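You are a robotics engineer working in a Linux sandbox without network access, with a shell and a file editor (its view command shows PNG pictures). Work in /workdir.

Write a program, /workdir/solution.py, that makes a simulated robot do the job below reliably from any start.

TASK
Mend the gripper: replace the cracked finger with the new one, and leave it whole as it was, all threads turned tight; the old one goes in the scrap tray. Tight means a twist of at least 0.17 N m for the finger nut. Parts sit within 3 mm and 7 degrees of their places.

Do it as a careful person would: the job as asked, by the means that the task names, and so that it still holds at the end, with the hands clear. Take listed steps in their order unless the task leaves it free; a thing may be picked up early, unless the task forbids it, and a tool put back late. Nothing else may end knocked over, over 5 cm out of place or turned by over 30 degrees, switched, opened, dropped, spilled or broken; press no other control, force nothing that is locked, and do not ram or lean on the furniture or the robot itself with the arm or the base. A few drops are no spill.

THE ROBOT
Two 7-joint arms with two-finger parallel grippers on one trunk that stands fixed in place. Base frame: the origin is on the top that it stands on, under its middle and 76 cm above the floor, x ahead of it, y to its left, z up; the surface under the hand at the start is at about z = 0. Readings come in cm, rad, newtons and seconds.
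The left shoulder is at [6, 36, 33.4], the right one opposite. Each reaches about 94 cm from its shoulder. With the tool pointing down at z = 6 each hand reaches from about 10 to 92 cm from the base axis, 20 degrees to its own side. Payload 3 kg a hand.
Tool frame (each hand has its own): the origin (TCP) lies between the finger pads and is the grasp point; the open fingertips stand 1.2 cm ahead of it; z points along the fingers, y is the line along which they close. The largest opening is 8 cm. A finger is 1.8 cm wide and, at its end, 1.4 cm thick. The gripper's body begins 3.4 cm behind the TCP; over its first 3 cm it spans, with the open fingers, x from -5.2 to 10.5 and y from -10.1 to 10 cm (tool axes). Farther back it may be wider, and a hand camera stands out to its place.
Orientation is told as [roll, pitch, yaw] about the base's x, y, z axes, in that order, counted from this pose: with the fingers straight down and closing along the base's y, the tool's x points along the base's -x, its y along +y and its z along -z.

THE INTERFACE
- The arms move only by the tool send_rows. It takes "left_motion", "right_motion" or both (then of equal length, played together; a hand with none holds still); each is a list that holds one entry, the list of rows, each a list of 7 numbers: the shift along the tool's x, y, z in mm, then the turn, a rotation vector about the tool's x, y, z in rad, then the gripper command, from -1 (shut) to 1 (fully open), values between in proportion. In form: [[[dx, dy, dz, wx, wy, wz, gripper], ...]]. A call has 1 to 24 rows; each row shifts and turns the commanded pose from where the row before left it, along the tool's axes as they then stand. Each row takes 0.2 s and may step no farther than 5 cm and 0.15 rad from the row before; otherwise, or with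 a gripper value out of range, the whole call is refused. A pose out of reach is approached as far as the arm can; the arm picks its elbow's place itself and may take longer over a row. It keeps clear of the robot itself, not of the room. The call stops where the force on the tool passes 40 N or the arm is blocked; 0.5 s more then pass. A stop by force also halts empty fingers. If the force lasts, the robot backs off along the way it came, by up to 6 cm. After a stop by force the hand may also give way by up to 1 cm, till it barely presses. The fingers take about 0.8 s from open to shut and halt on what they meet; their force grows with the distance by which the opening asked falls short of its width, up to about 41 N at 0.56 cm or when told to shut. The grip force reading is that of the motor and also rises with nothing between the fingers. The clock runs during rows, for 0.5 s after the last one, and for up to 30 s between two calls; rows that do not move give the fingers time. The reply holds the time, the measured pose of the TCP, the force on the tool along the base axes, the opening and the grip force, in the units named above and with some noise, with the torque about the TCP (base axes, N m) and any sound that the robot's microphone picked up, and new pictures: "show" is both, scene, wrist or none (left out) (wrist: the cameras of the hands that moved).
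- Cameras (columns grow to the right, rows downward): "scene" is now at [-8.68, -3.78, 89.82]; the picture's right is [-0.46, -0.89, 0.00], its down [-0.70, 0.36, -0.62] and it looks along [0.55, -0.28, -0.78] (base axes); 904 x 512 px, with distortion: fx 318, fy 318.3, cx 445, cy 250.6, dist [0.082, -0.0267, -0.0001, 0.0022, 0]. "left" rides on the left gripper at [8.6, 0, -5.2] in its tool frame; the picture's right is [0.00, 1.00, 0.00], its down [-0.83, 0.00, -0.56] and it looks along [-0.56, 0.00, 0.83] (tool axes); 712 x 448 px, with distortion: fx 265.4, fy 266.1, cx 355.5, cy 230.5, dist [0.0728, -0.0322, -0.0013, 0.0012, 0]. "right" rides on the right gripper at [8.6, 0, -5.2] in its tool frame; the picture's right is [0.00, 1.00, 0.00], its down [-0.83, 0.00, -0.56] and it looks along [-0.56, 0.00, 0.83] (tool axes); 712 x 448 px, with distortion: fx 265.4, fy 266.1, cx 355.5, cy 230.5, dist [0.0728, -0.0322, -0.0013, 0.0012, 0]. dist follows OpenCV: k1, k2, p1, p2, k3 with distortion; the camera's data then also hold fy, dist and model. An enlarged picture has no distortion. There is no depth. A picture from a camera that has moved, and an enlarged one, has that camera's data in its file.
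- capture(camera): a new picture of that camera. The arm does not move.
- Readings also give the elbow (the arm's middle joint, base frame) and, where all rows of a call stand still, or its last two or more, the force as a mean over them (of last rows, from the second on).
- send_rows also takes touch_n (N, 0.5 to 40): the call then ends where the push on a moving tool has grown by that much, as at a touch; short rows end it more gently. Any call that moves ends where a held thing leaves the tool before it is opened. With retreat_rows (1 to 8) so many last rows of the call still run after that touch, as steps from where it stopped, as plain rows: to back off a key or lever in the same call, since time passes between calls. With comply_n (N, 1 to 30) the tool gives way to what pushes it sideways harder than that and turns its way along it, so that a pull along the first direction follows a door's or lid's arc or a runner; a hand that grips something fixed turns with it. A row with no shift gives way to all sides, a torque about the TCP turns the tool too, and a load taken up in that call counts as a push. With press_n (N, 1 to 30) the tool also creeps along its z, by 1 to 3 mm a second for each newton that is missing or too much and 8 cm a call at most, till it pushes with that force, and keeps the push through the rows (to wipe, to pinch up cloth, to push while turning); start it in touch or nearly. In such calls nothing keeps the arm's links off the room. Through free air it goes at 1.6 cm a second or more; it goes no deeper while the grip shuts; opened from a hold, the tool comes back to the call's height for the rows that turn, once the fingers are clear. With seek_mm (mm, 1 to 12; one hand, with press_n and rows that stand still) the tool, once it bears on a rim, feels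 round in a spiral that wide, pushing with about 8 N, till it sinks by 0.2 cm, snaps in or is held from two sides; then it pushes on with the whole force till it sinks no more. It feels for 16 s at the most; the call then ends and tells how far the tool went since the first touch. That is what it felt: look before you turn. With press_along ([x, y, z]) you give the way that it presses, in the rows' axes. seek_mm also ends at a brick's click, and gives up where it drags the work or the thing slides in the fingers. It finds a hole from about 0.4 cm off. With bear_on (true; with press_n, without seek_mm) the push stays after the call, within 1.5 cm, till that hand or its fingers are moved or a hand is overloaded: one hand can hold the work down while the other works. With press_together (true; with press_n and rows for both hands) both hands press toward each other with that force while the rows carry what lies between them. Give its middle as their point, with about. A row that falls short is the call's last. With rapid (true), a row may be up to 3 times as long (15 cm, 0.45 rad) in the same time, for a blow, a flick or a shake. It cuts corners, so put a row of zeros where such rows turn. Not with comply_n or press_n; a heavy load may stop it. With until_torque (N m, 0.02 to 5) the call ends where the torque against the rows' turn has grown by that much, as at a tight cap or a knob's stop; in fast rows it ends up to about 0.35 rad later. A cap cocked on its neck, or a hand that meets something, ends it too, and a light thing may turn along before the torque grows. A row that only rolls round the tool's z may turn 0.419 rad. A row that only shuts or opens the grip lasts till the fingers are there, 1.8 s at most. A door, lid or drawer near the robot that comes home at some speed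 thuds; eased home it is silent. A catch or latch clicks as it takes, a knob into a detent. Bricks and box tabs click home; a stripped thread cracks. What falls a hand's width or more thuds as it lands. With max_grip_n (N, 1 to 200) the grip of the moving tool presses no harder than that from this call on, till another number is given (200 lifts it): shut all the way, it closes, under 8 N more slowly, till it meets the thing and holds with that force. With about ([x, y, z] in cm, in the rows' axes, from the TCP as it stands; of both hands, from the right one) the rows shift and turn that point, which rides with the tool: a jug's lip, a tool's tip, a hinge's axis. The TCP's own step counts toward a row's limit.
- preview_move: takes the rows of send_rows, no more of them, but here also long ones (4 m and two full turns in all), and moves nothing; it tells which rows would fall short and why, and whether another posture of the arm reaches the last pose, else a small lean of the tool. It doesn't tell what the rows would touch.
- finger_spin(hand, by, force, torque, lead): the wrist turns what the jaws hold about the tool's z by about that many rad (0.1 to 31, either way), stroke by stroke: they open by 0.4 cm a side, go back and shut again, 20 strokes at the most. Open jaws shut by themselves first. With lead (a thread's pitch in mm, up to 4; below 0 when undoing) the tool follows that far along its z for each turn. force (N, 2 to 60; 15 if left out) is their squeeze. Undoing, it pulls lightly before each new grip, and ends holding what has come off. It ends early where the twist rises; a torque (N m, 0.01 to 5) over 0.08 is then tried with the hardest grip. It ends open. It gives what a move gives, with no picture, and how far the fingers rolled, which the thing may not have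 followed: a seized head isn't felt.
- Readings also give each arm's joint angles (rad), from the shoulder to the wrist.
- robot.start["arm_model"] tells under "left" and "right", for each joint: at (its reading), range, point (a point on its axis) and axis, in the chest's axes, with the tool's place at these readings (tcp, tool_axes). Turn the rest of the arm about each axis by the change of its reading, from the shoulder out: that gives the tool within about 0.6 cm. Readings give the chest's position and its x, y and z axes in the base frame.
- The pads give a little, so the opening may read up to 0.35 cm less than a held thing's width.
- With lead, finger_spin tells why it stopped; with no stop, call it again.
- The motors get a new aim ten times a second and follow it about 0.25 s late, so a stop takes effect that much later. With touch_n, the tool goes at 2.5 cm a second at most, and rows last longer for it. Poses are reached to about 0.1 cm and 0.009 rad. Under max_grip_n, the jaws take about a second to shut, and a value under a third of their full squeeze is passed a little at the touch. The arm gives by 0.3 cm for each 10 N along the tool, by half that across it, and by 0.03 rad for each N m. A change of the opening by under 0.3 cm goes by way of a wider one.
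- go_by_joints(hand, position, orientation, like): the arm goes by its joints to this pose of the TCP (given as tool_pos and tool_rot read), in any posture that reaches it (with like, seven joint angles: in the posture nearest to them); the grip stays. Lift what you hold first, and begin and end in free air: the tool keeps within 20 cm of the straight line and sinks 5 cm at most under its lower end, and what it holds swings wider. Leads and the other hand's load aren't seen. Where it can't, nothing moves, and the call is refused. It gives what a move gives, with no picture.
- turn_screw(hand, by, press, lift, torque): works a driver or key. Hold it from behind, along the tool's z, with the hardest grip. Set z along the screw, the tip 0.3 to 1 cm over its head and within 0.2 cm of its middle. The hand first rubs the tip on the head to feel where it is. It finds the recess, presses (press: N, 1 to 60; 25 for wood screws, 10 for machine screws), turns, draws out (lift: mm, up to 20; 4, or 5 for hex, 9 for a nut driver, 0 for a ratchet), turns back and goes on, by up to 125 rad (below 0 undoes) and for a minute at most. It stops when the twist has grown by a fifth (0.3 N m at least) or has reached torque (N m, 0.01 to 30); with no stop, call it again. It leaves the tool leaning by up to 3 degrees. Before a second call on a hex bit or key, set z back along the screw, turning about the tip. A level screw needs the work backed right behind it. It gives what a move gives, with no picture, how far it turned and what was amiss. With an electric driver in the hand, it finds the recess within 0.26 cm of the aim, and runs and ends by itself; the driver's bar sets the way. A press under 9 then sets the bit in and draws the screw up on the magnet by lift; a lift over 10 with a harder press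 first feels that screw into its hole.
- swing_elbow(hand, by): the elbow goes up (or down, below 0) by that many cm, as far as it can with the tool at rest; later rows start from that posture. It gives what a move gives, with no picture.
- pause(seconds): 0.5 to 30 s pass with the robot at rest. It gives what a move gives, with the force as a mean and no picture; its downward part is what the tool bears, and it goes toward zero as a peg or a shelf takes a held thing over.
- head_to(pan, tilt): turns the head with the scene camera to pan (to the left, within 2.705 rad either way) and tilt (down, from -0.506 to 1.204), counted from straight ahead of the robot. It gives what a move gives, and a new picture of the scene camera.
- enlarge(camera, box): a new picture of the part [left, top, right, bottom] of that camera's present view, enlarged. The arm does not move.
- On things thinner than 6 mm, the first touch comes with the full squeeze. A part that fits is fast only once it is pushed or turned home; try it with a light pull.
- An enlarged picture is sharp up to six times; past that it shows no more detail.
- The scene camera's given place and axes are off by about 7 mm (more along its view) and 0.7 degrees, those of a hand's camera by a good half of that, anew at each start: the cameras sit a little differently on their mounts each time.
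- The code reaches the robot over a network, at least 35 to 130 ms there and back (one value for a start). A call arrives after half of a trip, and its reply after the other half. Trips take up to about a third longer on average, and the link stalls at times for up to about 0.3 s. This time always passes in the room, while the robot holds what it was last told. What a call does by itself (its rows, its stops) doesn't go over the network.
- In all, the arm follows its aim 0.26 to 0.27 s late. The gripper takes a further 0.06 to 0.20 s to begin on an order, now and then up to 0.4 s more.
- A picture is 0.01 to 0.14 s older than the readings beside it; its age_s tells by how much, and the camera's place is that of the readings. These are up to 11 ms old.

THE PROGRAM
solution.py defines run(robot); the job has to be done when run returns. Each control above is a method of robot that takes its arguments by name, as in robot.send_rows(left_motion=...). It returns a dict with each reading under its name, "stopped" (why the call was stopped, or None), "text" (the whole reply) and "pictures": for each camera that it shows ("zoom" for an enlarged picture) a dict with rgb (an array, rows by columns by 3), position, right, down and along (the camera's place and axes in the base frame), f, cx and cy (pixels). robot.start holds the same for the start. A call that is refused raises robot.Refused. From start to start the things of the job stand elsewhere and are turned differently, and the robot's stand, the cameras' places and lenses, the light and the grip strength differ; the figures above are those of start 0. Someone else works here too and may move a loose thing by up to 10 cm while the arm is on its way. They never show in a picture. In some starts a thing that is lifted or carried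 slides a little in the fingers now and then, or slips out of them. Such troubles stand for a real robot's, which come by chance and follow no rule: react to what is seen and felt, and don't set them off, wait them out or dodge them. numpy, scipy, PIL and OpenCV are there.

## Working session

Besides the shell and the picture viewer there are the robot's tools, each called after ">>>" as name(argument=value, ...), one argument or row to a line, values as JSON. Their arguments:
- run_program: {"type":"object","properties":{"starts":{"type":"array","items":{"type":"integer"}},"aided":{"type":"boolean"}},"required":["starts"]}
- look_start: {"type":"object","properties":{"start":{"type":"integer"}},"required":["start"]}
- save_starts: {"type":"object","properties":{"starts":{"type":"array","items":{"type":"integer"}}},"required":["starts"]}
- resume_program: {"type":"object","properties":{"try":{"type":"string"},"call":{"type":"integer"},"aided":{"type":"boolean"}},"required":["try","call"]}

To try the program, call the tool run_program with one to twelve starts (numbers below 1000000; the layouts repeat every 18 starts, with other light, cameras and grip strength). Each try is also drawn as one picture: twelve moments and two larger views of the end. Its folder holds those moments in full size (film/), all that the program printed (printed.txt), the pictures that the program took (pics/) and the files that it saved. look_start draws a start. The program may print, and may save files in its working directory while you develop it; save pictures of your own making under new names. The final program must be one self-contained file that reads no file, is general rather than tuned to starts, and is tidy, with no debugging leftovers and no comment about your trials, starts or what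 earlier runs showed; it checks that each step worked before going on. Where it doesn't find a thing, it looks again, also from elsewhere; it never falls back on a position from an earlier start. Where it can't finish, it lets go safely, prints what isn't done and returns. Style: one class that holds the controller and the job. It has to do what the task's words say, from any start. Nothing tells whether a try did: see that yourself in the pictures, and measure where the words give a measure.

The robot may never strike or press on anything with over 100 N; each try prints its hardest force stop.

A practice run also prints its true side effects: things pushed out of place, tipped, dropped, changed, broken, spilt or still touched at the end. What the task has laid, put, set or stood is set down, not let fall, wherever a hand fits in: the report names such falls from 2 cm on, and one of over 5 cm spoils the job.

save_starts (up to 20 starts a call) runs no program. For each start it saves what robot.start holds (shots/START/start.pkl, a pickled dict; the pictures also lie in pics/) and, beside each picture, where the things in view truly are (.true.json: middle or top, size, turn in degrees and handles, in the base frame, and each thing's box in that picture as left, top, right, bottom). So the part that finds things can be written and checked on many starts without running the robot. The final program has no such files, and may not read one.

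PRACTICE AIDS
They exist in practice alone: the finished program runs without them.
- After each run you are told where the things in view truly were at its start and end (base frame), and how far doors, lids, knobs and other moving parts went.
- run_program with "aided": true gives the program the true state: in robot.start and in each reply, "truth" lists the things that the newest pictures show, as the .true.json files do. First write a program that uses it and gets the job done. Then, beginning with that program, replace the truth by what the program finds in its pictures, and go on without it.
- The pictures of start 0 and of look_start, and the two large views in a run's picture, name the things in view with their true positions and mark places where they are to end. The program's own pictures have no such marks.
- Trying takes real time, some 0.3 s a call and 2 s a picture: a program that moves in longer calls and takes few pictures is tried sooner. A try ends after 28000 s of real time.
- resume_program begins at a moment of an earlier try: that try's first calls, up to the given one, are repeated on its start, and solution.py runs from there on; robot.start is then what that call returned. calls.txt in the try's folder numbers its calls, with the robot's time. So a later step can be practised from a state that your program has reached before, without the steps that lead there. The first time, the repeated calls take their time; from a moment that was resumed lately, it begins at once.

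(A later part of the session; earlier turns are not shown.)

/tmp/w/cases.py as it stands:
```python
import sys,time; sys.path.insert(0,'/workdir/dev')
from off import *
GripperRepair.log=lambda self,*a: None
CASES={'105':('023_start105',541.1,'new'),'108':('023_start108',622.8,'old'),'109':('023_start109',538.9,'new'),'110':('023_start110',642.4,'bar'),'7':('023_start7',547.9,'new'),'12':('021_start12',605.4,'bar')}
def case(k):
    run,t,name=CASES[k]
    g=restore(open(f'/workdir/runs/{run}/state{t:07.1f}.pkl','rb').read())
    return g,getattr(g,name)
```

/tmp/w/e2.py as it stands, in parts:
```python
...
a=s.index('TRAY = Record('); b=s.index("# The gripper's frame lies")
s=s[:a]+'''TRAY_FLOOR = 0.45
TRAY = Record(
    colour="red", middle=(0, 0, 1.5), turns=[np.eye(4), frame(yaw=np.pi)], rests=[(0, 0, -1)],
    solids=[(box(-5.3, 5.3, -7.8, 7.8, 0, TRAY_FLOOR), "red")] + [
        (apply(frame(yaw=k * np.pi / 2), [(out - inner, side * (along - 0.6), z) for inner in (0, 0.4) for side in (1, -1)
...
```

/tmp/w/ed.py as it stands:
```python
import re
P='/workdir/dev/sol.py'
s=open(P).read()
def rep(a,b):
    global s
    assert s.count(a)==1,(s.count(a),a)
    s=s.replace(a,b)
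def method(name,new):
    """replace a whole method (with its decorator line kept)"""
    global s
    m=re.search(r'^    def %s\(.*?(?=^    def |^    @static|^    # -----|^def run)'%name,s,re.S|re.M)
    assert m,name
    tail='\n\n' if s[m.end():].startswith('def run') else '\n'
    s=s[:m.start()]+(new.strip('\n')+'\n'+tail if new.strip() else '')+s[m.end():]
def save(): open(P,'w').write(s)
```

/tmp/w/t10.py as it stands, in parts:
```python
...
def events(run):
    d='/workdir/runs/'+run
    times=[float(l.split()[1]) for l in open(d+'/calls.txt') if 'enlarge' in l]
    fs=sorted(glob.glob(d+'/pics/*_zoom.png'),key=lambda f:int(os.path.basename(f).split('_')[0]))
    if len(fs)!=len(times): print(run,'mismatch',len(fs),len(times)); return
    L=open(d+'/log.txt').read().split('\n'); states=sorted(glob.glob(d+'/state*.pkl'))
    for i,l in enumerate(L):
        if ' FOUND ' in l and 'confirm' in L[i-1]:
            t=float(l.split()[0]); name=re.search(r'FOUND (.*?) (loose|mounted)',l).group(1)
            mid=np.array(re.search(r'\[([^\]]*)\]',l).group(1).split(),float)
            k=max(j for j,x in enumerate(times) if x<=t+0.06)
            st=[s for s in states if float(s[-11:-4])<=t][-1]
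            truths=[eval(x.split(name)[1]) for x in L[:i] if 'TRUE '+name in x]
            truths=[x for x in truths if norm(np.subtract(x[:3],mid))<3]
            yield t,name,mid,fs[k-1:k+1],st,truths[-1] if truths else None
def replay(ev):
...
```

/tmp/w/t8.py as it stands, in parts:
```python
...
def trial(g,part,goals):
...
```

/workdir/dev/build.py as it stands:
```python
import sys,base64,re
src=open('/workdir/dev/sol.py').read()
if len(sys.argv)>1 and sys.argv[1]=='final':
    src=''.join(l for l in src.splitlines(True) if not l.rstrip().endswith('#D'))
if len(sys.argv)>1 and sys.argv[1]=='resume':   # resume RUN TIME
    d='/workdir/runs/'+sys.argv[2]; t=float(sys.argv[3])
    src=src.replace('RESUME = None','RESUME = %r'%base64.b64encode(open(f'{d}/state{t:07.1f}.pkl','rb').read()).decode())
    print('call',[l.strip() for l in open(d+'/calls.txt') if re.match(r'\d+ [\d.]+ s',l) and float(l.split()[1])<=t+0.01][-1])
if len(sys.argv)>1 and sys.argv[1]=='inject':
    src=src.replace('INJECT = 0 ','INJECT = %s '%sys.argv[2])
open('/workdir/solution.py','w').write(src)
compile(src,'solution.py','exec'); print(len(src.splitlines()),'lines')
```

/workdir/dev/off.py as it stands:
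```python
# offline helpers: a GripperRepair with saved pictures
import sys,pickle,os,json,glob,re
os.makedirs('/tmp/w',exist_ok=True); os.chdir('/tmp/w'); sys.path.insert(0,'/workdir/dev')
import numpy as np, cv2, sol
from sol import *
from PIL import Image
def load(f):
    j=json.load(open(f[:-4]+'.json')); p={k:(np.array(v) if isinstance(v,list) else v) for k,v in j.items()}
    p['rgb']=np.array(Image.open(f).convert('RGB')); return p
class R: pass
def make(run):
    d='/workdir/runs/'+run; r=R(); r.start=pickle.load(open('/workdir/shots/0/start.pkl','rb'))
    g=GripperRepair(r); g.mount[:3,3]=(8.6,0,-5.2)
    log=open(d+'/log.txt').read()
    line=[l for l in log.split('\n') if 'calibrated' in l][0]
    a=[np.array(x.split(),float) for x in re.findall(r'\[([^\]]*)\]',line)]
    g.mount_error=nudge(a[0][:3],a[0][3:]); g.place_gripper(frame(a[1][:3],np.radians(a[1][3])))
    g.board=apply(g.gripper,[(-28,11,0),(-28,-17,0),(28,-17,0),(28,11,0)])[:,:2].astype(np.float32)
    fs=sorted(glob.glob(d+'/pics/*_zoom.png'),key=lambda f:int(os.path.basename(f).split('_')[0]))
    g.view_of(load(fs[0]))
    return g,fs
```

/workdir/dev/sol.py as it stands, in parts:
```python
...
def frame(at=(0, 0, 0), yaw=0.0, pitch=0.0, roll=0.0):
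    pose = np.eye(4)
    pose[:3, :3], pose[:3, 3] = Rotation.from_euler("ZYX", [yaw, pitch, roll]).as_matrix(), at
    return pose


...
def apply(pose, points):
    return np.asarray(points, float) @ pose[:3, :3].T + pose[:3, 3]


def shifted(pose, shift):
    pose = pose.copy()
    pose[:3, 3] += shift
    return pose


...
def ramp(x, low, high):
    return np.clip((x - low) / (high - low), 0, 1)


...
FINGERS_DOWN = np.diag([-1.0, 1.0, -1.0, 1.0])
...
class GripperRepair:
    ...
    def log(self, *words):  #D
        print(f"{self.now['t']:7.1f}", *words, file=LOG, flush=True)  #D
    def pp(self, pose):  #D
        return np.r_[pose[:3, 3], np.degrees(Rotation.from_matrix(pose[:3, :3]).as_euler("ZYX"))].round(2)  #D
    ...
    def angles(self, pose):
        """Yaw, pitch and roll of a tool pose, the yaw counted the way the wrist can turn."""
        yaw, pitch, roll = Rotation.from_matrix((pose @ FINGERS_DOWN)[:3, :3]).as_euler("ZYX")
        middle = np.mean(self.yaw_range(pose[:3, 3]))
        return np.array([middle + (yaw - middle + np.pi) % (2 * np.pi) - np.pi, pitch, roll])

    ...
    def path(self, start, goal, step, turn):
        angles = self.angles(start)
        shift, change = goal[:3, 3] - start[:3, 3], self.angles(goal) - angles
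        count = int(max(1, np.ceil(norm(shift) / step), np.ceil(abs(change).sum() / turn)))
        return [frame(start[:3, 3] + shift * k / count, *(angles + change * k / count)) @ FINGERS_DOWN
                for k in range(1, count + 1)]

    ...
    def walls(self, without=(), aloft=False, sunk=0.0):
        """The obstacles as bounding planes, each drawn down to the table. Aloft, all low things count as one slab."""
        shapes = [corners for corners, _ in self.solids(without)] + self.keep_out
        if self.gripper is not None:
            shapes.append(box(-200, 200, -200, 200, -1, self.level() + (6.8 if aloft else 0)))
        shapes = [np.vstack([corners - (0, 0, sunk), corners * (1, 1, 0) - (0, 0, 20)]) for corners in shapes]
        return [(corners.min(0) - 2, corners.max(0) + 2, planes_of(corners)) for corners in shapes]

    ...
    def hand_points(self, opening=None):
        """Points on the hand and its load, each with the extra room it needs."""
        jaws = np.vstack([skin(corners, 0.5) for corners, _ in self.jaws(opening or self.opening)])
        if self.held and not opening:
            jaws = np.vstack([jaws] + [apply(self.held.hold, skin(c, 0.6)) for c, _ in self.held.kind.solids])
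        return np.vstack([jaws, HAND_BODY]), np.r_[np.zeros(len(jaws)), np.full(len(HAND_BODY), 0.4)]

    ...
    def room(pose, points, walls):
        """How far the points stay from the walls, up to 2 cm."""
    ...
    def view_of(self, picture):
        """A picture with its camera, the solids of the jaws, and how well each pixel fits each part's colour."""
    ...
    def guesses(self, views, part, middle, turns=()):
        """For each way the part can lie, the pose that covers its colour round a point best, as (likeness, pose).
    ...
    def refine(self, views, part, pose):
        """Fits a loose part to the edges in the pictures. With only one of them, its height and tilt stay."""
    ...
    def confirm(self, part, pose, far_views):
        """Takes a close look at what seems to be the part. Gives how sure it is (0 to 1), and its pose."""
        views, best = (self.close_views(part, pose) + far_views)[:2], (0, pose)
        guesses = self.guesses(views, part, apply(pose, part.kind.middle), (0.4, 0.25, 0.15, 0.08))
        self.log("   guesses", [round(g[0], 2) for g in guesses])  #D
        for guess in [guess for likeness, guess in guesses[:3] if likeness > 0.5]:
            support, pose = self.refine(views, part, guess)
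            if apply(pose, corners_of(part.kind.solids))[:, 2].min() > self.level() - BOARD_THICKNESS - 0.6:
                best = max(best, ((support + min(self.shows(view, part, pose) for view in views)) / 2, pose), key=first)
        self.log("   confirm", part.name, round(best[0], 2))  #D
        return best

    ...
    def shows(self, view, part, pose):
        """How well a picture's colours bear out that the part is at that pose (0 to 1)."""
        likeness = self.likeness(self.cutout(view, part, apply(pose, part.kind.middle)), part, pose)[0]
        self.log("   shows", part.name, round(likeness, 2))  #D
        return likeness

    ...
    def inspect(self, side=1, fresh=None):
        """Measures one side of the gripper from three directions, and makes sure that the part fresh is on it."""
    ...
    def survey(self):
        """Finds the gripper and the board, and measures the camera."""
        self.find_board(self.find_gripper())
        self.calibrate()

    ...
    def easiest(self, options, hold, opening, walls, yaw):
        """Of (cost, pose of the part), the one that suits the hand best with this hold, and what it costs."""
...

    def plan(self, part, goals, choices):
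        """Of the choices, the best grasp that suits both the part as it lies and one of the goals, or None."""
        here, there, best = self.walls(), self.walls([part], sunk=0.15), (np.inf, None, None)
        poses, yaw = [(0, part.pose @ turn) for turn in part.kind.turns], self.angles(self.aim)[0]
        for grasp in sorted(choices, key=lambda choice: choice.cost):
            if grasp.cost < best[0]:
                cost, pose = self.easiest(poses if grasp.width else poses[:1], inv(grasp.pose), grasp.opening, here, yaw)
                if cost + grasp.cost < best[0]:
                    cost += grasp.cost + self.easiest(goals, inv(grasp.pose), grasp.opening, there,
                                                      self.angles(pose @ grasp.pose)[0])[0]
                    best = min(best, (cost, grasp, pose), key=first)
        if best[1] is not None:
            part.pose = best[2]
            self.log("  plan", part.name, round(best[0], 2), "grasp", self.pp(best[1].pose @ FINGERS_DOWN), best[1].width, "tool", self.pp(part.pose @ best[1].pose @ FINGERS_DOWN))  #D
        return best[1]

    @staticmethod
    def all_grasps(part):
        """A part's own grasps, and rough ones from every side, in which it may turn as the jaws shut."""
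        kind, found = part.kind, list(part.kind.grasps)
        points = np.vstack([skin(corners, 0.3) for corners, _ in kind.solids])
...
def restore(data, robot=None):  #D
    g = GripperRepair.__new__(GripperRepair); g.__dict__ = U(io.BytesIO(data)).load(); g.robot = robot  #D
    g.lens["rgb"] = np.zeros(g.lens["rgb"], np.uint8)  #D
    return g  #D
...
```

View /workdir/pics/m.png

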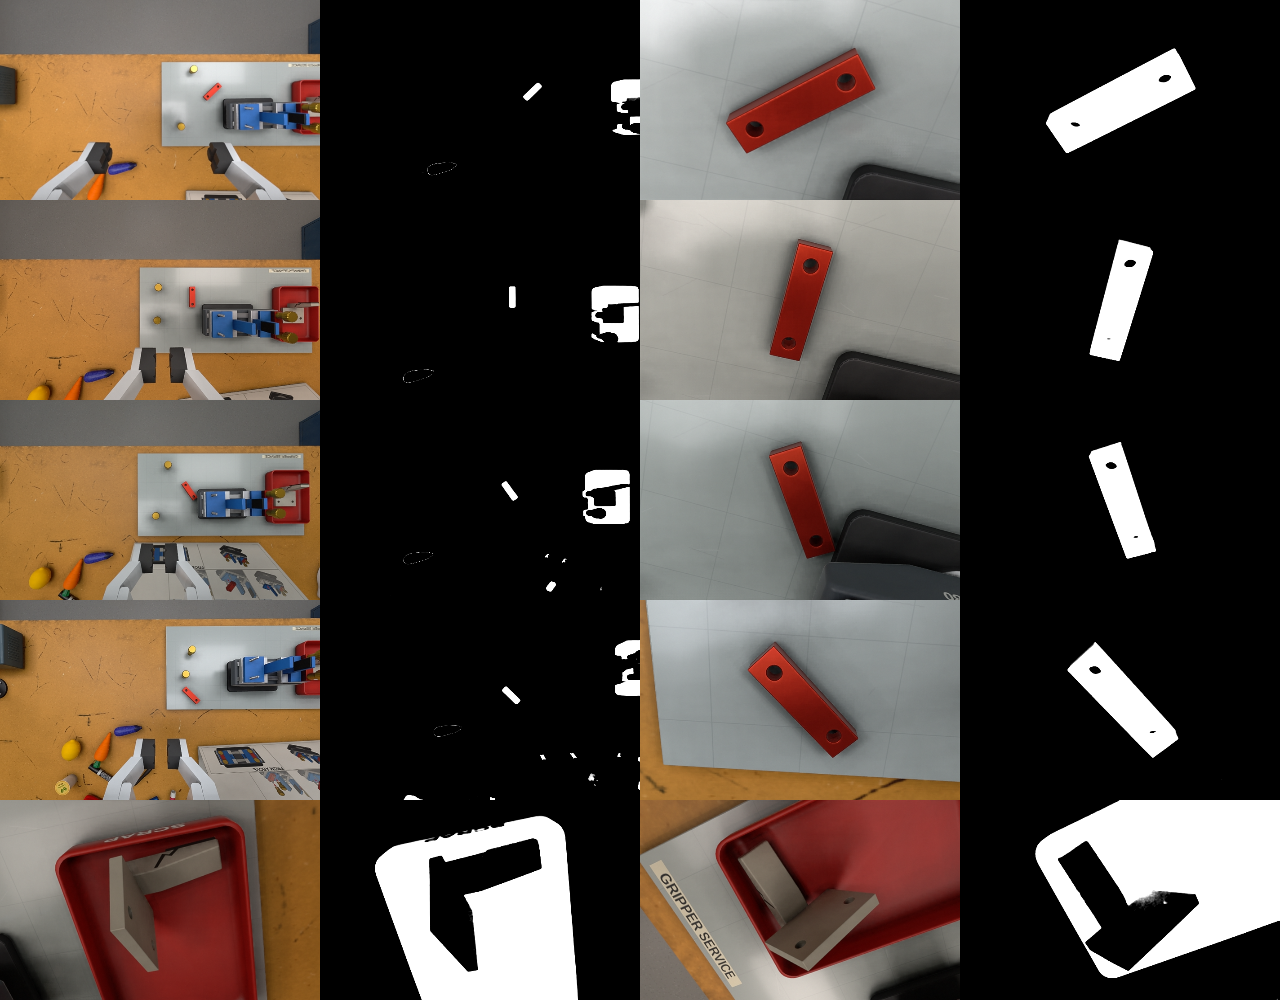

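```bash
cd /workdir && awk '$2>577 && $2<593' runs/024_start113/calls.txt; cd /tmp/w; python3 - <<'E'
from t10 import *
for ev in events('024_start113'):
    print(ev[0],ev[1],[ (os.path.basename(f),json.load(open(f[:-4]+'.json'))['position'],json.load(open(f[:-4]+'.json'))['along']) for f in ev[3]])
for ev in events('024_start12'):
    print(ev[0],ev[1],[ (os.path.basename(f),json.load(open(f[:-4]+'.json'))['position'],json.load(open(f[:-4]+'.json'))['along']) for f in ev[3]])
E
```

```text
337 578.0 s send_rows
338 578.1 s enlarge
339 579.8 s send_rows
340 580.9 s send_rows
341 581.0 s enlarge
342 584.0 s send_rows
343 585.0 s send_rows
344 585.2 s enlarge
345 589.5 s send_rows
346 590.5 s send_rows
347 590.7 s enlarge
61.0 new finger [('039_zoom.png', [58.28, -17.51, 42.18], [-0.005, -0.0028, -1.0]), ('043_zoom.png', [82.44, -16.76, 21.87], [-0.2799, 0.3261, -0.9029])]
354.0 finger nut [('228_zoom.png', [80.84, -14.43, 41.9], [-0.0017, 0.0028, -1.0]), ('231_zoom.png', [79.02, -28.59, 21.5], [-0.2364, 0.3644, -0.9007])]
590.5 clamp bar [('387_zoom.png', [75.11, -8.26, 41.63], [-0.0054, 0.0006, -1.0]), ('390_zoom.png', [71.71, -26.04, 20.37], [-0.379, 0.2129, -0.9006])]
635.4 clamp bar [('414_zoom.png', [71.02, -13.91, 41.71], [-0.0075, -0.0036, -1.0]), ('417_zoom.png', [71.92, -25.9, 19.97], [-0.3807, 0.2099, -0.9006])]
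704.3 clamp bar [('457_zoom.png', [77.36, -6.98, 41.84], [-0.0029, 0.0028, -1.0]), ('460_zoom.png', [76.6, -20.64, 20.55], [-0.2762, 0.3316, -0.902])]
56.6 new finger [('039_zoom.png', [58.45, -17.32, 41.85], [-0.0009, -0.005, -1.0]), ('043_zoom.png', [81.39, -27.58, 21.95], [-0.3687, 0.2283, -0.901])]
439.4 cracked finger [('287_zoom.png', [58.75, -16.01, 42.01], [-0.0001, -0.0028, -1.0]), ('291_zoom.png', [46.96, -23.55, 29.25], [0.4271, -0.0189, -0.904])]
```

```bash
cd /tmp/w && sed -i 's/x<=t+0.06/x<=t+0.7/' t10.py && (python3 t10.py 'bar|tray' '02[134]_*' > bar_new.txt &) ; python3 t10.py 'finger' '02[134]_*' > fin_new.txt; sleep 3; grep bar bar_new.txt; grep tray bar_new.txt | awk '{print $6}' | sort | tr '\n' ' '; cat fin_new.txt
```

```text
_start12 595.5 clamp bar sure 0.94 mid [ 59.65 -14.36   1.41] tilt 2 truth (59.6, -14.3, 1.5, -40.0, 0)
1_start6 397.9 clamp bar sure 0.94 mid [ 57.82 -21.08  11.03] tilt 1 truth (57.5, -21.1, 11.1, 45.0, 0)
start100 409.7 clamp bar sure 0.95 mid [ 68.   -21.53   1.41] tilt 1 truth (68.1, -21.5, 1.5, 46.0, 0)
start101 637.6 clamp bar sure 0.92 mid [ 58.1  -38.43   1.47] tilt 0 truth (58.1, -38.3, 1.5, 0.0, 0)
start101 671.7 clamp bar sure 0.93 mid [ 58.11 -38.42   1.44] tilt 2 truth (58.1, -38.3, 1.5, 0.0, 0)
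start103 602.4 clamp bar sure 0.94 mid [ 65.73 -23.14   1.55] tilt 2 truth (65.7, -23.1, 1.5, 45.0, 0)
start104 641.4 clamp bar sure 0.96 mid [ 65.35 -30.66   1.51] tilt 2 truth (65.4, -30.7, 1.5, 30.0, 180)
start107 804.7 clamp bar sure 0.88 mid [62.2  -7.23  1.42] tilt 114 truth (62.4, -7.3, 1.5, 90.0, 1)
start110 631.8 clamp bar sure 0.96 mid [ 63.31 -21.     1.57] tilt 3 truth (63.3, -21.1, 1.5, -100.0, 0)
start113 590.5 clamp bar sure 0.94 mid [ 65.74 -22.72   1.49] tilt 0 truth (65.8, -22.7, 1.5, 179.0, 0)
start113 635.4 clamp bar sure 0.95 mid [ 65.75 -22.7    1.46] tilt 0 truth (65.8, -22.7, 1.5, 179.0, 0)
start113 704.3 clamp bar sure 0.94 mid [ 72.05 -15.36   1.52] tilt 1 truth (72.1, -15.3, 1.5, -61.0, 1)
start114 628.5 clamp bar sure 0.96 mid [ 63.88 -27.93   1.48] tilt 1 truth (63.9, -27.9, 1.5, -42.0, 0)
1_start0 479.2 new finger sure 0.88 mid [ 56.77 -38.64   2.94] tilt 0 truth (56.9, -38.7, 4.1, 178.0, 0)
_start12 487.2 new finger sure 0.93 mid [ 74.56 -26.99   3.01] tilt 0 truth (74.5, -27.0, 4.1, 67.0, 0)
_start15 215.6 finger nut sure 0.91 mid [ 66.34 -23.1    2.1 ] tilt 77 truth (66.2, -23.1, 2.0, 54.0, 78)
1_start6 539.1 new finger sure 0.86 mid [ 65.27 -10.94   3.  ] tilt 0 truth (65.2, -10.9, 4.1, -94.0, 0)
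1_start9 342.7 finger nut sure 0.92 mid [ 71.   -27.33   2.66] tilt 0 truth (71.1, -27.3, 2.5, -33.0, 0)
start101 424.8 cracked finger sure 0.86 mid [ 56.23 -22.42  11.84] tilt 1 truth (56.2, -22.3, 12.9, 45.0, 0)
start101 475.1 cracked finger sure 0.91 mid [ 49.08 -30.06  17.64] tilt 14 truth (48.9, -30.1, 18.7, 84.0, 14)
start101 572.5 new finger sure 0.86 mid [ 56.25 -22.35  11.78] tilt 1 truth (56.2, -22.3, 12.9, 45.0, 0)
start102 490.3 new finger sure 0.92 mid [ 72.72 -23.45   3.06] tilt 0 truth (72.8, -23.5, 4.1, 62.0, 0)
start102 663.3 finger nut sure 0.90 mid [ 63.57 -16.12   2.73] tilt 0 truth (63.6, -16.2, 2.5, -41.0, 0)
start102 734.0 finger nut sure 0.96 mid [ 72.99 -24.45   1.99] tilt 76 truth (73.2, -24.6, 2.0, -117.0, 78)
start103 492.1 new finger sure 0.93 mid [ 63.32 -27.61   3.06] tilt 0 truth (63.3, -27.5, 4.1, 60.0, 0)
start104 337.5 finger nut sure 0.95 mid [ 63.52 -18.04   2.08] tilt 78 truth (63.4, -18.0, 2.0, -34.0, 78)
start104 484.2 cracked finger sure 0.90 mid [ 49.06 -29.73  17.71] tilt 14 truth (48.9, -30.0, 18.7, 83.0, 14)
start105 434.4 cracked finger sure 0.89 mid [ 48.91 -29.75  17.64] tilt 14 truth (48.8, -30.0, 18.7, 85.0, 14)
start105 528.6 new finger sure 0.88 mid [ 56.88 -32.78   4.18] tilt 87 truth (57.3, -33.8, 4.3, 25.0, 86)
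start106 206.0 finger nut sure 0.90 mid [ 77.8  -17.26   2.74] tilt 1 truth (77.9, -17.2, 2.5, -34.0, 0)
start106 575.9 cracked finger sure 0.90 mid [ 48.38 -30.58  17.51] tilt 13 truth (48.3, -30.7, 18.5, 90.0, 13)
start106 740.3 new finger sure 0.91 mid [ 54.87 -22.97  13.24] tilt 39 truth (54.5, -23.4, 14.1, 48.0, 38)
start107 340.3 finger nut sure 0.89 mid [ 63.48 -17.08   2.06] tilt 89 truth (63.6, -16.9, 2.1, 5.0, 90)
start107 439.6 finger nut sure 0.85 mid [62.39 -4.63  2.04] tilt 89 truth (62.7, -4.7, 2.1, 180.0, 90)
start107 486.9 finger nut sure 0.90 mid [63.69 -3.61  2.65] tilt 0 truth (63.8, -3.6, 2.5, -123.0, 0)
start107 523.7 finger nut sure 0.90 mid [64.2  -4.82  2.67] tilt 0 truth (64.3, -4.9, 2.5, -116.0, 0)
start107 558.3 finger nut sure 0.90 mid [66.43 -8.59  2.7 ] tilt 0 truth (66.5, -8.6, 2.5, -137.0, 0)
start107 910.9 finger nut sure 0.90 mid [ 67.71 -10.52   2.71] tilt 0 truth (67.8, -10.6, 2.5, -45.0, 0)
start107 952.9 finger nut sure 0.90 mid [ 67.79 -10.53   2.63] tilt 1 truth (67.8, -10.6, 2.5, -45.0, 0)
start108 334.9 finger nut sure 0.89 mid [ 68.01 -10.18   2.58] tilt 1 truth (68.1, -10.3, 2.5, -35.0, 0)
start108 359.5 finger nut sure 0.85 mid [ 73.75 -13.11   1.91] tilt 92 truth (74.0, -13.3, 2.1, -117.0, 90)
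start108 401.6 finger nut sure 0.92 mid [ 70.01 -12.24   2.2 ] tilt 180 truth (70.1, -12.3, 2.5, -150.0, 180)
start108 478.6 finger nut sure 0.95 mid [65.71 -7.7   1.92] tilt 78 truth (66.0, -7.8, 2.0, -91.0, 78)
start108 622.8 cracked finger sure 0.93 mid [ 42.42 -45.09   4.55] tilt 87 truth (41.9, -45.9, 4.7, 133.0, 86)
start109 434.9 cracked finger sure 0.92 mid [ 48.97 -29.77  17.6 ] tilt 14 truth (48.9, -30.0, 18.7, 85.0, 14)
start109 526.9 new finger sure 0.91 mid [ 62.86 -16.93   3.65] tilt 12 truth (62.7, -17.0, 4.7, 52.0, 12)
start110 470.6 cracked finger sure 0.82 mid [ 39.79 -41.75   3.52] tilt 0 truth (39.8, -41.8, 4.5, 136.0, 0)
3_start7 445.2 cracked finger sure 0.81 mid [ 38.65 -41.28   3.46] tilt 0 truth (38.7, -41.3, 4.5, 133.0, 0)
3_start7 535.7 new finger sure 0.92 mid [ 63.03 -11.33   3.47] tilt 111 truth (64.0, -11.1, 3.1, -78.0, 111)
start113 354.0 finger nut sure 0.91 mid [ 75.2  -22.88   2.57] tilt 1 truth (75.3, -22.8, 2.5, -72.0, 0)
start114 449.8 cracked finger sure 0.83 mid [ 55.96 -22.12  11.86] tilt 0 truth (56.2, -22.3, 12.9, 45.0, 0)
start116 786.4 finger nut sure 0.90 mid [69.34 -7.43  2.6 ] tilt 0 truth (69.3, -7.3, 2.5, -40.0, 0)
_start12 439.4 cracked finger sure 0.84 mid [ 53.8  -24.11  11.85] tilt 4 truth (53.7, -24.2, 12.9, 45.0, 4)
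```

```bash
cd /tmp/w && python3 - <<'E'
from t10 import *
GripperRepair.log=lambda self,*a: print(*a)
ev=[e for e in events('023_start107') if 'bar' in e[1]][0]
g,part,views=replay(ev)
g.confirm(part,shifted(np.eye(4),ev[2]-part.kind.middle),[])
for l,p in g.guesses(views,part,ev[2]):
    print(l); s,p=g.refine(views,part,p); [g.shows(v,part,p) for v in views]
E
```

```text
   guesses [np.float64(0.93), np.float64(0.92)]
   refine clamp bar [ 62.19  -6.99   1.15  90.67 -26.5   -1.66] mid [62.17 -7.26  1.69] tilt 27 moved [-0.03 -0.04  0.07  0.06 -0.03 -0.  ] support 0.84
   shows clamp bar 0.91
   shows clamp bar 0.88
   refine clamp bar [  62.2    -7.78    1.66  -89.37   66.38 -179.6 ] mid [62.2  -7.23  1.42] tilt 114 moved [ 0.    0.04 -0.16 -0.16 -0.    0.  ] support 0.86
   shows clamp bar 0.92
   shows clamp bar 0.91
   confirm clamp bar 0.88
0.9027676266600317
   refine clamp bar [62.22 -7.26  0.84 90.57  2.6   0.98] mid [62.23 -7.24  1.44] tilt 3 moved [ 0.03  0.03 -0.2  -0.05  0.02  0.01] support 0.97
   shows clamp bar 0.91
   shows clamp bar 0.91
0.7945967138068686
   refine clamp bar [  62.19   -7.79    1.68  -89.13   66.69 -179.3 ] mid [62.19 -7.24  1.45] tilt 113 moved [-0.01  0.02 -0.04 -0.41 -0.01  0.  ] support 0.85
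   shows clamp bar 0.92
   shows clamp bar 0.9
```

```bash
cd /tmp/w && python3 - <<'E'
exec(open('/tmp/w/ed.py').read())
rep('''        guesses = self.guesses(views, part, apply(pose, part.kind.middle), (0.4, 0.25, 0.15, 0.08))
''','''        middle = apply(pose, part.kind.middle)
        guesses = self.guesses(views, part, middle)[:2] + self.guesses(views, part, middle, (0.4, 0.25, 0.15, 0.08))[:3]
''')
rep("for likeness, guess in guesses[:3] if likeness > 0.5]","for likeness, guess in guesses if likeness > 0.5]")
method('plan','''
    def plan(self, part, goals, choices):
        """Of the choices, the best grasp that suits both the part as it lies and one of the goals, or None."""
        here, others, there = self.walls(), self.walls([part]), self.walls([part], sunk=0.15)
        poses, yaw = [(0, part.pose @ turn) for turn in part.kind.turns], self.angles(self.aim)[0]
        best = (np.inf, None, None)
        for grasp in sorted(choices, key=lambda choice: choice.cost):
            if grasp.cost >= best[0]:
                break
            cost, pose = self.easiest(poses if grasp.width else poses[:1], inv(grasp.pose), grasp.opening, here, yaw)
            if cost + grasp.cost < best[0]:
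                tool, shut = pose @ grasp.pose, self.hand_points(grasp.width or grasp.opening - 1)
                if self.room(tool, shut, others) > 0.05:
                    cost += self.easiest(goals, inv(grasp.pose), grasp.opening, there, self.angles(tool)[0])[0]
                    best = min(best, (cost + grasp.cost, grasp, pose), key=first)
        if best[1] is not None:
            part.pose = best[2]
            self.log("  plan", part.name, round(best[0], 2), "grasp", self.pp(best[1].pose @ FINGERS_DOWN), best[1].width, "tool", self.pp(part.pose @ best[1].pose @ FINGERS_DOWN))  #D
        return best[1]
''')
save()
E
(python3 t10.py 'bar|nut' '02[134]_*' > bar_new.txt &) ; python3 - <<'E'
from t8 import *
GripperRepair.log=lambda self,*a: print(*a)
g=restore(open('/workdir/runs/024_start12/state00457.1.pkl','rb').read())
g.old.pose=frame((55.18,-22.71,9.8),*np.radians([44.76,-4.44,0.58]))
print(trial(g,g.old,g.tray_spots))
g.new.pose=g.old.pose; g.old.state='lost'
print(trial(g,g.new,g.seats))
E
python3 t8.py; cat bar_new.txt
```

```text
  plan cracked finger 5.98 grasp [-4.04 -0.    3.6  -0.05  4.44 -0.58] None tool [ 52.15 -25.77  13.07  44.76   0.     0.  ]
D4(2s)
  plan new finger 2.53 grasp [-4.45  0.    6.3   0.    0.    0.  ] 2.38 tool [ 67.68 -25.03   7.08  45.1   -4.44   0.58]
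  plan new finger 2.26 grasp [-4.45  0.    5.7   0.    0.    0.  ] 2.38 tool [ 69.78 -25.82   6.48  90.1   -4.44   0.58]
  plan new finger 1.77 grasp [ -4.45   0.     5.7  180.     0.     0.  ] 2.38 tool [ 71.83 -24.93   6.48 -44.9    4.44  -0.58]
  plan new finger 1.73 grasp [ -4.45   0.     5.7  180.     0.     0.  ] 2.38 tool [ 72.66 -22.86   6.48   0.1    4.44  -0.58]
  plan new finger 1.65 grasp [ -4.45   0.     5.7  180.     0.     0.  ] 2.38 tool [ 71.77 -20.81   6.48  45.1    4.44  -0.58]
  plan new finger 2.7 grasp [ -4.5    0.     5.5  -90.     0.     1.89] 1.2 tool [  69.7   -19.96    6.28 -179.85    0.58    6.33]
  plan new finger 2.32 grasp [ -4.45   0.     5.7  180.     0.     0.  ] 2.38 tool [ 67.65 -20.87   6.48 135.1    4.44  -0.58]
  plan new finger 2.04 grasp [ -4.45   0.     5.7  180.     0.     0.  ] 2.38 tool [  66.83  -22.94    6.48 -179.9     4.44   -0.58]
  plan new finger 2.32 grasp [-3.9  -0.01  3.15 -0.34 30.22 -0.67] None tool [ 52.28 -25.65  12.63  44.76  25.78  -0.  ]
  plan new finger 0.48 grasp [-4.45  0.    5.7   0.    0.    0.  ] 2.38 tool [ 67.86 -21.03   6.46 -44.87   0.     0.  ]
SD0(5s)
105 new finger 1444 13 True SD66(9s)
108 cracked finger 1441 1 True D87(5s)
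109 new finger 898 6 True SD17(8s)
110 clamp bar 914 24 True SD11(4s)
7 new finger 1417 18 True SD66(7s)
12 clamp bar 872 24 True SD11(4s)
_start12 595.5 clamp bar sure 0.94 mid [ 59.65 -14.36   1.41] tilt 1 truth (59.6, -14.3, 1.5, -40.0, 0)
_start15 215.6 finger nut sure 0.91 mid [ 66.34 -23.1    2.1 ] tilt 77 truth (66.2, -23.1, 2.0, 54.0, 78)
1_start6 397.9 clamp bar sure 0.94 mid [ 57.82 -21.08  11.03] tilt 1 truth (57.5, -21.1, 11.1, 45.0, 0)
1_start9 342.7 finger nut sure 0.92 mid [ 71.   -27.33   2.66] tilt 0 truth (71.1, -27.3, 2.5, -33.0, 0)
start100 409.7 clamp bar sure 0.95 mid [ 68.   -21.53   1.41] tilt 1 truth (68.1, -21.5, 1.5, 46.0, 0)
start101 637.6 clamp bar sure 0.92 mid [ 58.1  -38.43   1.47] tilt 0 truth (58.1, -38.3, 1.5, 0.0, 0)
start101 671.7 clamp bar sure 0.93 mid [ 58.11 -38.42   1.44] tilt 2 truth (58.1, -38.3, 1.5, 0.0, 0)
start102 663.3 finger nut sure 0.90 mid [ 63.57 -16.12   2.72] tilt 0 truth (63.6, -16.2, 2.5, -41.0, 0)
start102 734.0 finger nut sure 0.96 mid [ 73.   -24.45   1.99] tilt 76 truth (73.2, -24.6, 2.0, -117.0, 78)
start103 602.4 clamp bar sure 0.94 mid [ 65.73 -23.14   1.55] tilt 2 truth (65.7, -23.1, 1.5, 45.0, 0)
start104 337.5 finger nut sure 0.95 mid [ 63.53 -18.04   2.08] tilt 78 truth (63.4, -18.0, 2.0, -34.0, 78)
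start104 641.4 clamp bar sure 0.96 mid [ 65.35 -30.66   1.51] tilt 2 truth (65.4, -30.7, 1.5, 30.0, 180)
start106 206.0 finger nut sure 0.90 mid [ 77.8  -17.26   2.74] tilt 1 truth (77.9, -17.2, 2.5, -34.0, 0)
start107 340.3 finger nut sure 0.89 mid [ 63.48 -17.08   2.05] tilt 89 truth (63.6, -16.9, 2.1, 5.0, 90)
start107 439.6 finger nut sure 0.85 mid [62.39 -4.63  2.04] tilt 89 truth (62.7, -4.7, 2.1, 180.0, 90)
start107 486.9 finger nut sure 0.91 mid [63.7  -3.61  2.64] tilt 0 truth (63.8, -3.6, 2.5, -123.0, 0)
start107 523.7 finger nut sure 0.90 mid [64.2  -4.82  2.67] tilt 0 truth (64.3, -4.9, 2.5, -116.0, 0)
start107 558.3 finger nut sure 0.90 mid [66.43 -8.59  2.7 ] tilt 0 truth (66.5, -8.6, 2.5, -137.0, 0)
start107 804.7 clamp bar sure 0.94 mid [62.23 -7.24  1.44] tilt 3 truth (62.4, -7.3, 1.5, 90.0, 1)
start107 910.9 finger nut sure 0.90 mid [ 67.71 -10.52   2.71] tilt 0 truth (67.8, -10.6, 2.5, -45.0, 0)
start107 952.9 finger nut sure 0.90 mid [ 67.79 -10.53   2.63] tilt 1 truth (67.8, -10.6, 2.5, -45.0, 0)
start108 334.9 finger nut sure 0.89 mid [ 68.01 -10.18   2.58] tilt 1 truth (68.1, -10.3, 2.5, -35.0, 0)
start108 359.5 finger nut sure 0.85 mid [ 73.75 -13.11   1.91] tilt 92 truth (74.0, -13.3, 2.1, -117.0, 90)
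start108 401.6 finger nut sure 0.92 mid [ 70.01 -12.24   2.2 ] tilt 180 truth (70.1, -12.3, 2.5, -150.0, 180)
start108 478.6 finger nut sure 0.95 mid [65.71 -7.7   1.92] tilt 78 truth (66.0, -7.8, 2.0, -91.0, 78)
start110 631.8 clamp bar sure 0.96 mid [ 63.31 -21.     1.57] tilt 3 truth (63.3, -21.1, 1.5, -100.0, 0)
start113 354.0 finger nut sure 0.91 mid [ 75.2  -22.88   2.57] tilt 1 truth (75.3, -22.8, 2.5, -72.0, 0)
start113 590.5 clamp bar sure 0.94 mid [ 65.74 -22.72   1.49] tilt 0 truth (65.8, -22.7, 1.5, 179.0, 0)
start113 635.4 clamp bar sure 0.95 mid [ 65.75 -22.7    1.46] tilt 0 truth (65.8, -22.7, 1.5, 179.0, 0)
start113 704.3 clamp bar sure 0.94 mid [ 72.05 -15.36   1.52] tilt 1 truth (72.1, -15.3, 1.5, -61.0, 1)
start114 628.5 clamp bar sure 0.96 mid [ 63.88 -27.93   1.48] tilt 1 truth (63.9, -27.9, 1.5, -42.0, 0)
start116 786.4 finger nut sure 0.90 mid [69.34 -7.43  2.6 ] tilt 0 truth (69.3, -7.3, 2.5, -40.0, 0)
```

```bash
cd /tmp/w && cat > t11.py <<'E'
# replays inspections with the old and the new red
import sys,time; sys.path.insert(0,'/workdir/dev')
from off import *
out=[]
GripperRepair.log=lambda self,*a: out.append(a)
GripperRepair.draw=lambda self,*a: None
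base=GripperRepair.view_of
def old(self,p):
    v=base(self,p); soft=cv2.GaussianBlur(v.rgb,(0,0),1.0)+10
    v.colours['red']=ramp(np.log(soft[...,0]/soft[...,1])-self.white[0],0.55,0.8); return v
for run in sys.argv[1:]:
    d='/workdir/runs/'+run
    times=np.array([float(l.split()[1]) for l in open(d+'/calls.txt') if 'enlarge' in l])
    fs=sorted(glob.glob(d+'/pics/*_zoom.png'),key=lambda f:int(os.path.basename(f).split('_')[0]))
    L=open(d+'/log.txt').read().split('\n'); states=sorted(glob.glob(d+'/state*.pkl'))
    for i,l in enumerate(L):
        if 'STEP' in l and any(w in l for w in ('off the clamp','tighten the new','put on the finger nut','find the gripper')):
            t0=float(l.split()[0]); survey='find the' in l
            t=float(next(x for x in L[i:] if ('calibrated' if survey else '  inspect') in x).split()[0])
            k=np.where(times<=t+0.7)[0][-1]; res=[]
            for vf in (old,base):
                GripperRepair.view_of=vf
                g=restore(open(d+f'/state{t0:07.1f}.pkl','rb').read())
                feed=iter(fs[:k+1] if survey else fs[k-2:k+1])
                g.picture=lambda *a: g.view_of(load(next(feed))); g.travel=g.roll=lambda *a: None
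                out.clear()
                if survey:
                    g.survey(); a=[o for o in out if o[0]=='calibrated'][0]; res.append(f'{a[2][:3]} {a[3][:4]} s{a[4]}')
                else:
                    g.inspect(fresh=g.bar); res.append(f'{out[0][2]} s{out[0][4]} bar {out[1][2][:4]} s{out[1][3]}')
            print(run[-8:],l[13:32].ljust(20),' | '.join(res),flush=True)
E
(python3 t11.py 024_start111 024_start112 024_start113 024_start114 > i1.txt 2>&1 &); python3 t11.py 024_start115 024_start116 024_start117 024_start7 > i2.txt 2>&1; sleep 8; cat i1.txt i2.txt
```

```text
start111 find the gripper     [0.238 0.056 0.637] [ 52.66 -25.73   9.69  45.01] s0.73 | [0.23  0.05  0.636] [ 52.66 -25.73   9.68  45.01] s0.76
start111 take off the clamp   [ 0.049  0.158 -0.024  0.008] s0.82 bar [ 0.01 -0.09  0.02 -0.13] s0.86 | [ 0.049  0.158 -0.024  0.007] s0.86 bar [ 0.01 -0.09  0.02 -0.15] s0.96
start111 put on the finger n  [-0.01  -0.003 -0.018  0.001] s0.79 bar [-0.03  0.05  0.06  0.68] s0.65 | [-0.01  -0.003 -0.018  0.001] s0.85 bar [-0.03  0.02  0.06  0.7 ] s0.82
start111 put on the finger n  [-0.014 -0.012 -0.007 -0.001] s0.81 bar [-0.05  0.08  0.04  0.42] s0.75 | [-0.014 -0.012 -0.007 -0.001] s0.84 bar [-0.05  0.07  0.04  0.39] s0.85
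start111 tighten the new fin  [ 0.001  0.015 -0.006  0.001] s0.75 bar [-0.06  0.09  0.04  0.33] s0.73 | [ 0.001  0.015 -0.006  0.001] s0.78 bar [-0.06  0.07  0.03  0.27] s0.89
start112 find the gripper     [ 0.151  0.111 -0.288] [ 52.78 -25.79   9.65  45.01] s0.7 | [ 0.148  0.108 -0.286] [ 52.78 -25.79   9.65  45.01] s0.75
start112 take off the clamp   [ 0.05  -0.012 -0.008  0.001] s0.85 bar [ 0.   -0.07  0.03 -0.16] s0.93 | [ 0.05  -0.012 -0.009  0.001] s0.86 bar [ 0.01 -0.1   0.03 -0.18] s0.97
start112 put on the finger n  [-0.001  0.008  0.008  0.002] s0.82 bar [-0.07 -0.06  0.05  0.19] s0.7 | [-0.     0.007  0.008  0.002] s0.85 bar [-0.07 -0.08  0.05  0.23] s0.78
start112 put on the finger n  [ 0.003  0.01  -0.009  0.002] s0.81 bar [-0.08 -0.06  0.03  0.05] s0.74 | [ 0.003  0.01  -0.009  0.002] s0.84 bar [-0.08 -0.08  0.03  0.05] s0.82
start112 tighten the new fin  [ 0.018 -0.007  0.01  -0.003] s0.78 bar [-0.08 -0.04  0.07  0.19] s0.74 | [ 0.018 -0.007  0.01  -0.003] s0.8 bar [-0.08 -0.05  0.07  0.18] s0.86
start113 find the gripper     [ 0.114 -0.1   -0.026] [ 52.6  -25.84   9.65  45.02] s0.71 | [ 0.104 -0.104 -0.027] [ 52.6  -25.84   9.64  45.01] s0.74
start113 take off the clamp   [-0.005  0.11   0.008  0.007] s0.82 bar [-0.02 -0.06  0.02  0.17] s0.82 | [-0.005  0.11   0.007  0.007] s0.84 bar [-0.02 -0.06  0.02  0.17] s0.87
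start113 put on the finger n  [ 0.007  0.003 -0.019 -0.   ] s0.84 bar [0.04 0.03 0.04 0.46] s0.74 | [ 0.007  0.003 -0.019 -0.   ] s0.87 bar [0.04 0.02 0.04 0.46] s0.8
start113 put on the finger n  [-0.005 -0.006  0.015  0.001] s0.8 bar [0.05 0.03 0.05 0.29] s0.73 | [-0.005 -0.006  0.015  0.001] s0.82 bar [0.05 0.02 0.05 0.27] s0.81
start113 tighten the new fin  [ 0.003  0.009 -0.006 -0.002] s0.76 bar [0.04 0.02 0.06 0.41] s0.7 | [ 0.003  0.009 -0.006 -0.002] s0.79 bar [0.04 0.02 0.06 0.43] s0.84
start114 find the gripper     [ 0.454 -0.176 -0.194] [ 52.62 -25.82   9.68  45.03] s0.71 | [ 0.445 -0.189 -0.191] [ 52.63 -25.81   9.67  45.03] s0.74
start114 take off the clamp   [-0.044  0.091 -0.017  0.008] s0.84 bar [ 0.04 -0.09  0.02  0.25] s0.83 | [-0.044  0.091 -0.017  0.008] s0.84 bar [ 0.04 -0.09  0.02  0.24] s0.86
start114 put on the finger n  [-0.023 -0.007 -0.013 -0.003] s0.83 bar [ 0.02  0.03  0.07 -1.18] s0.74 | [-0.023 -0.007 -0.014 -0.004] s0.84 bar [ 0.02  0.03  0.07 -1.17] s0.78
start114 put on the finger n  [ 0.015 -0.012 -0.003  0.001] s0.83 bar [-0.02  0.05  0.04 -1.63] s0.82 | [ 0.015 -0.012 -0.003  0.001] s0.85 bar [-0.02  0.05  0.04 -1.64] s0.88
start114 tighten the new fin  [-0.014  0.017 -0.004  0.003] s0.78 bar [-0.02  0.03  0.04 -1.6 ] s0.78 | [-0.014  0.017 -0.004  0.003] s0.79 bar [-0.02  0.03  0.04 -1.59] s0.85
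start115 find the gripper     [-0.245  0.02  -0.287] [ 52.61 -25.8    9.62  45.11] s0.7 | [-0.252  0.019 -0.285] [ 52.61 -25.8    9.61  45.1 ] s0.71
start115 take off the clamp   [-0.014  0.118 -0.009  0.011] s0.84 bar [ 0.   -0.07 -0.01 -0.06] s0.94 | [-0.014  0.118 -0.009  0.011] s0.86 bar [ 0.   -0.07 -0.01 -0.07] s0.99
start115 put on the finger n  [-0.008 -0.007  0.021 -0.004] s0.87 bar [ 0.01 -0.07  0.07  0.02] s0.81 | [-0.008 -0.007  0.022 -0.004] s0.9 bar [ 0.01 -0.07  0.07  0.02] s0.88
start115 put on the finger n  [-0.006 -0.024  0.009 -0.001] s0.83 bar [ 0.01 -0.02  0.06 -0.18] s0.82 | [-0.006 -0.024  0.009 -0.001] s0.85 bar [ 0.01 -0.02  0.06 -0.21] s0.87
start115 tighten the new fin  [-0.005  0.01  -0.008 -0.001] s0.78 bar [ 0.01 -0.02  0.05  0.02] s0.8 | [-0.005  0.01  -0.008 -0.001] s0.79 bar [ 0.01 -0.02  0.05  0.02] s0.84
start116 find the gripper     [ 0.128  0.106 -0.185] [ 52.68 -25.92   9.64  44.98] s0.71 | [ 0.117  0.097 -0.186] [ 52.68 -25.92   9.62  44.98] s0.75
start116 take off the clamp   [ 0.003 -0.018 -0.006 -0.   ] s0.84 bar [-0.   -0.07  0.02  0.02] s0.91 | [ 0.003 -0.018 -0.006 -0.   ] s0.85 bar [-0.   -0.08  0.02  0.01] s0.95
start116 put on the finger n  [-0.009  0.003  0.008 -0.   ] s0.88 bar [ 0.09 -0.06  0.06 -0.04] s0.81 | [-0.01   0.003  0.008 -0.   ] s0.92 bar [ 0.08 -0.06  0.05 -0.03] s0.92
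start116 put on the finger n  [ 0.008 -0.005 -0.006 -0.   ] s0.84 bar [ 0.09 -0.03  0.04 -0.15] s0.78 | [ 0.008 -0.005 -0.006 -0.   ] s0.87 bar [ 0.09 -0.06  0.04 -0.18] s0.87
start116 put on the finger n  [-0.007 -0.002 -0.015 -0.   ] s0.85 bar [ 0.08 -0.04  0.04 -0.13] s0.8 | [-0.007 -0.002 -0.015 -0.   ] s0.87 bar [ 0.08 -0.05  0.04 -0.15] s0.91
start116 tighten the new fin  [-0.017 -0.007 -0.019 -0.   ] s0.79 bar [ 0.08 -0.04  0.04  0.05] s0.73 | [-0.017 -0.007 -0.019 -0.   ] s0.82 bar [ 0.08 -0.04  0.04  0.05] s0.88
start117 find the gripper     [-0.337  0.041 -0.36 ] [ 52.64 -25.71   9.61  45.11] s0.71 | [-0.34   0.039 -0.358] [ 52.65 -25.71   9.61  45.11] s0.73
start117 take off the clamp   [0.019 0.068 0.007 0.006] s0.85 bar [ 0.   -0.09  0.04 -0.88] s0.94 | [0.019 0.068 0.007 0.006] s0.87 bar [ 0.   -0.1   0.04 -0.85] s0.98
start117 put on the finger n  [-0.009 -0.005 -0.01  -0.002] s0.86 bar [ 0.04 -0.06  0.09  0.42] s0.8 | [-0.009 -0.005 -0.01  -0.002] s0.9 bar [ 0.04 -0.08  0.09  0.42] s0.9
start117 put on the finger n  [-0.004 -0.004  0.001 -0.002] s0.82 bar [ 0.04 -0.04  0.06  0.13] s0.81 | [-0.004 -0.004  0.001 -0.002] s0.85 bar [ 0.04 -0.05  0.06  0.14] s0.91
start117 tighten the new fin  [-0.004 -0.017 -0.015 -0.   ] s0.78 bar [ 0.03 -0.03  0.05  0.36] s0.79 | [-0.004 -0.017 -0.015 -0.   ] s0.8 bar [ 0.03 -0.04  0.05  0.36] s0.9
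4_start7 find the gripper     [ 0.194  0.105 -0.113] [ 52.61 -25.81   9.6   45.08] s0.7 | [ 0.183  0.091 -0.111] [ 52.61 -25.81   9.59  45.09] s0.72
4_start7 take off the clamp   [ 0.01   0.068 -0.05   0.007] s0.82 bar [-0.01 -0.08  0.    0.08] s0.84 | [ 0.011  0.069 -0.05   0.007] s0.84 bar [-0.01 -0.08  0.    0.08] s0.89
4_start7 put on the finger n  [-0.017  0.004 -0.    -0.002] s0.85 bar [-0.04 -0.04  0.08  0.4 ] s0.71 | [-0.017  0.004 -0.    -0.002] s0.88 bar [-0.04 -0.05  0.08  0.41] s0.77
4_start7 put on the finger n  [ 0.003 -0.021 -0.004 -0.001] s0.83 bar [-0.06 -0.02  0.07  0.22] s0.78 | [ 0.003 -0.021 -0.004 -0.001] s0.86 bar [-0.06 -0.02  0.07  0.25] s0.87
4_start7 tighten the new fin  [-0.006 -0.007 -0.006 -0.002] s0.8 bar [-0.05 -0.03  0.07  0.21] s0.78 | [-0.006 -0.007 -0.006 -0.002] s0.81 bar [-0.05 -0.04  0.07  0.22] s0.86
```

```bash
cd /workdir && python3 dev/build.py inject 0.14 && grep -n "^INJECT" solution.py && cp dev/sol.py dev/sol_025.py
```

```text
1496 lines
18:INJECT = 0.14  #D
```

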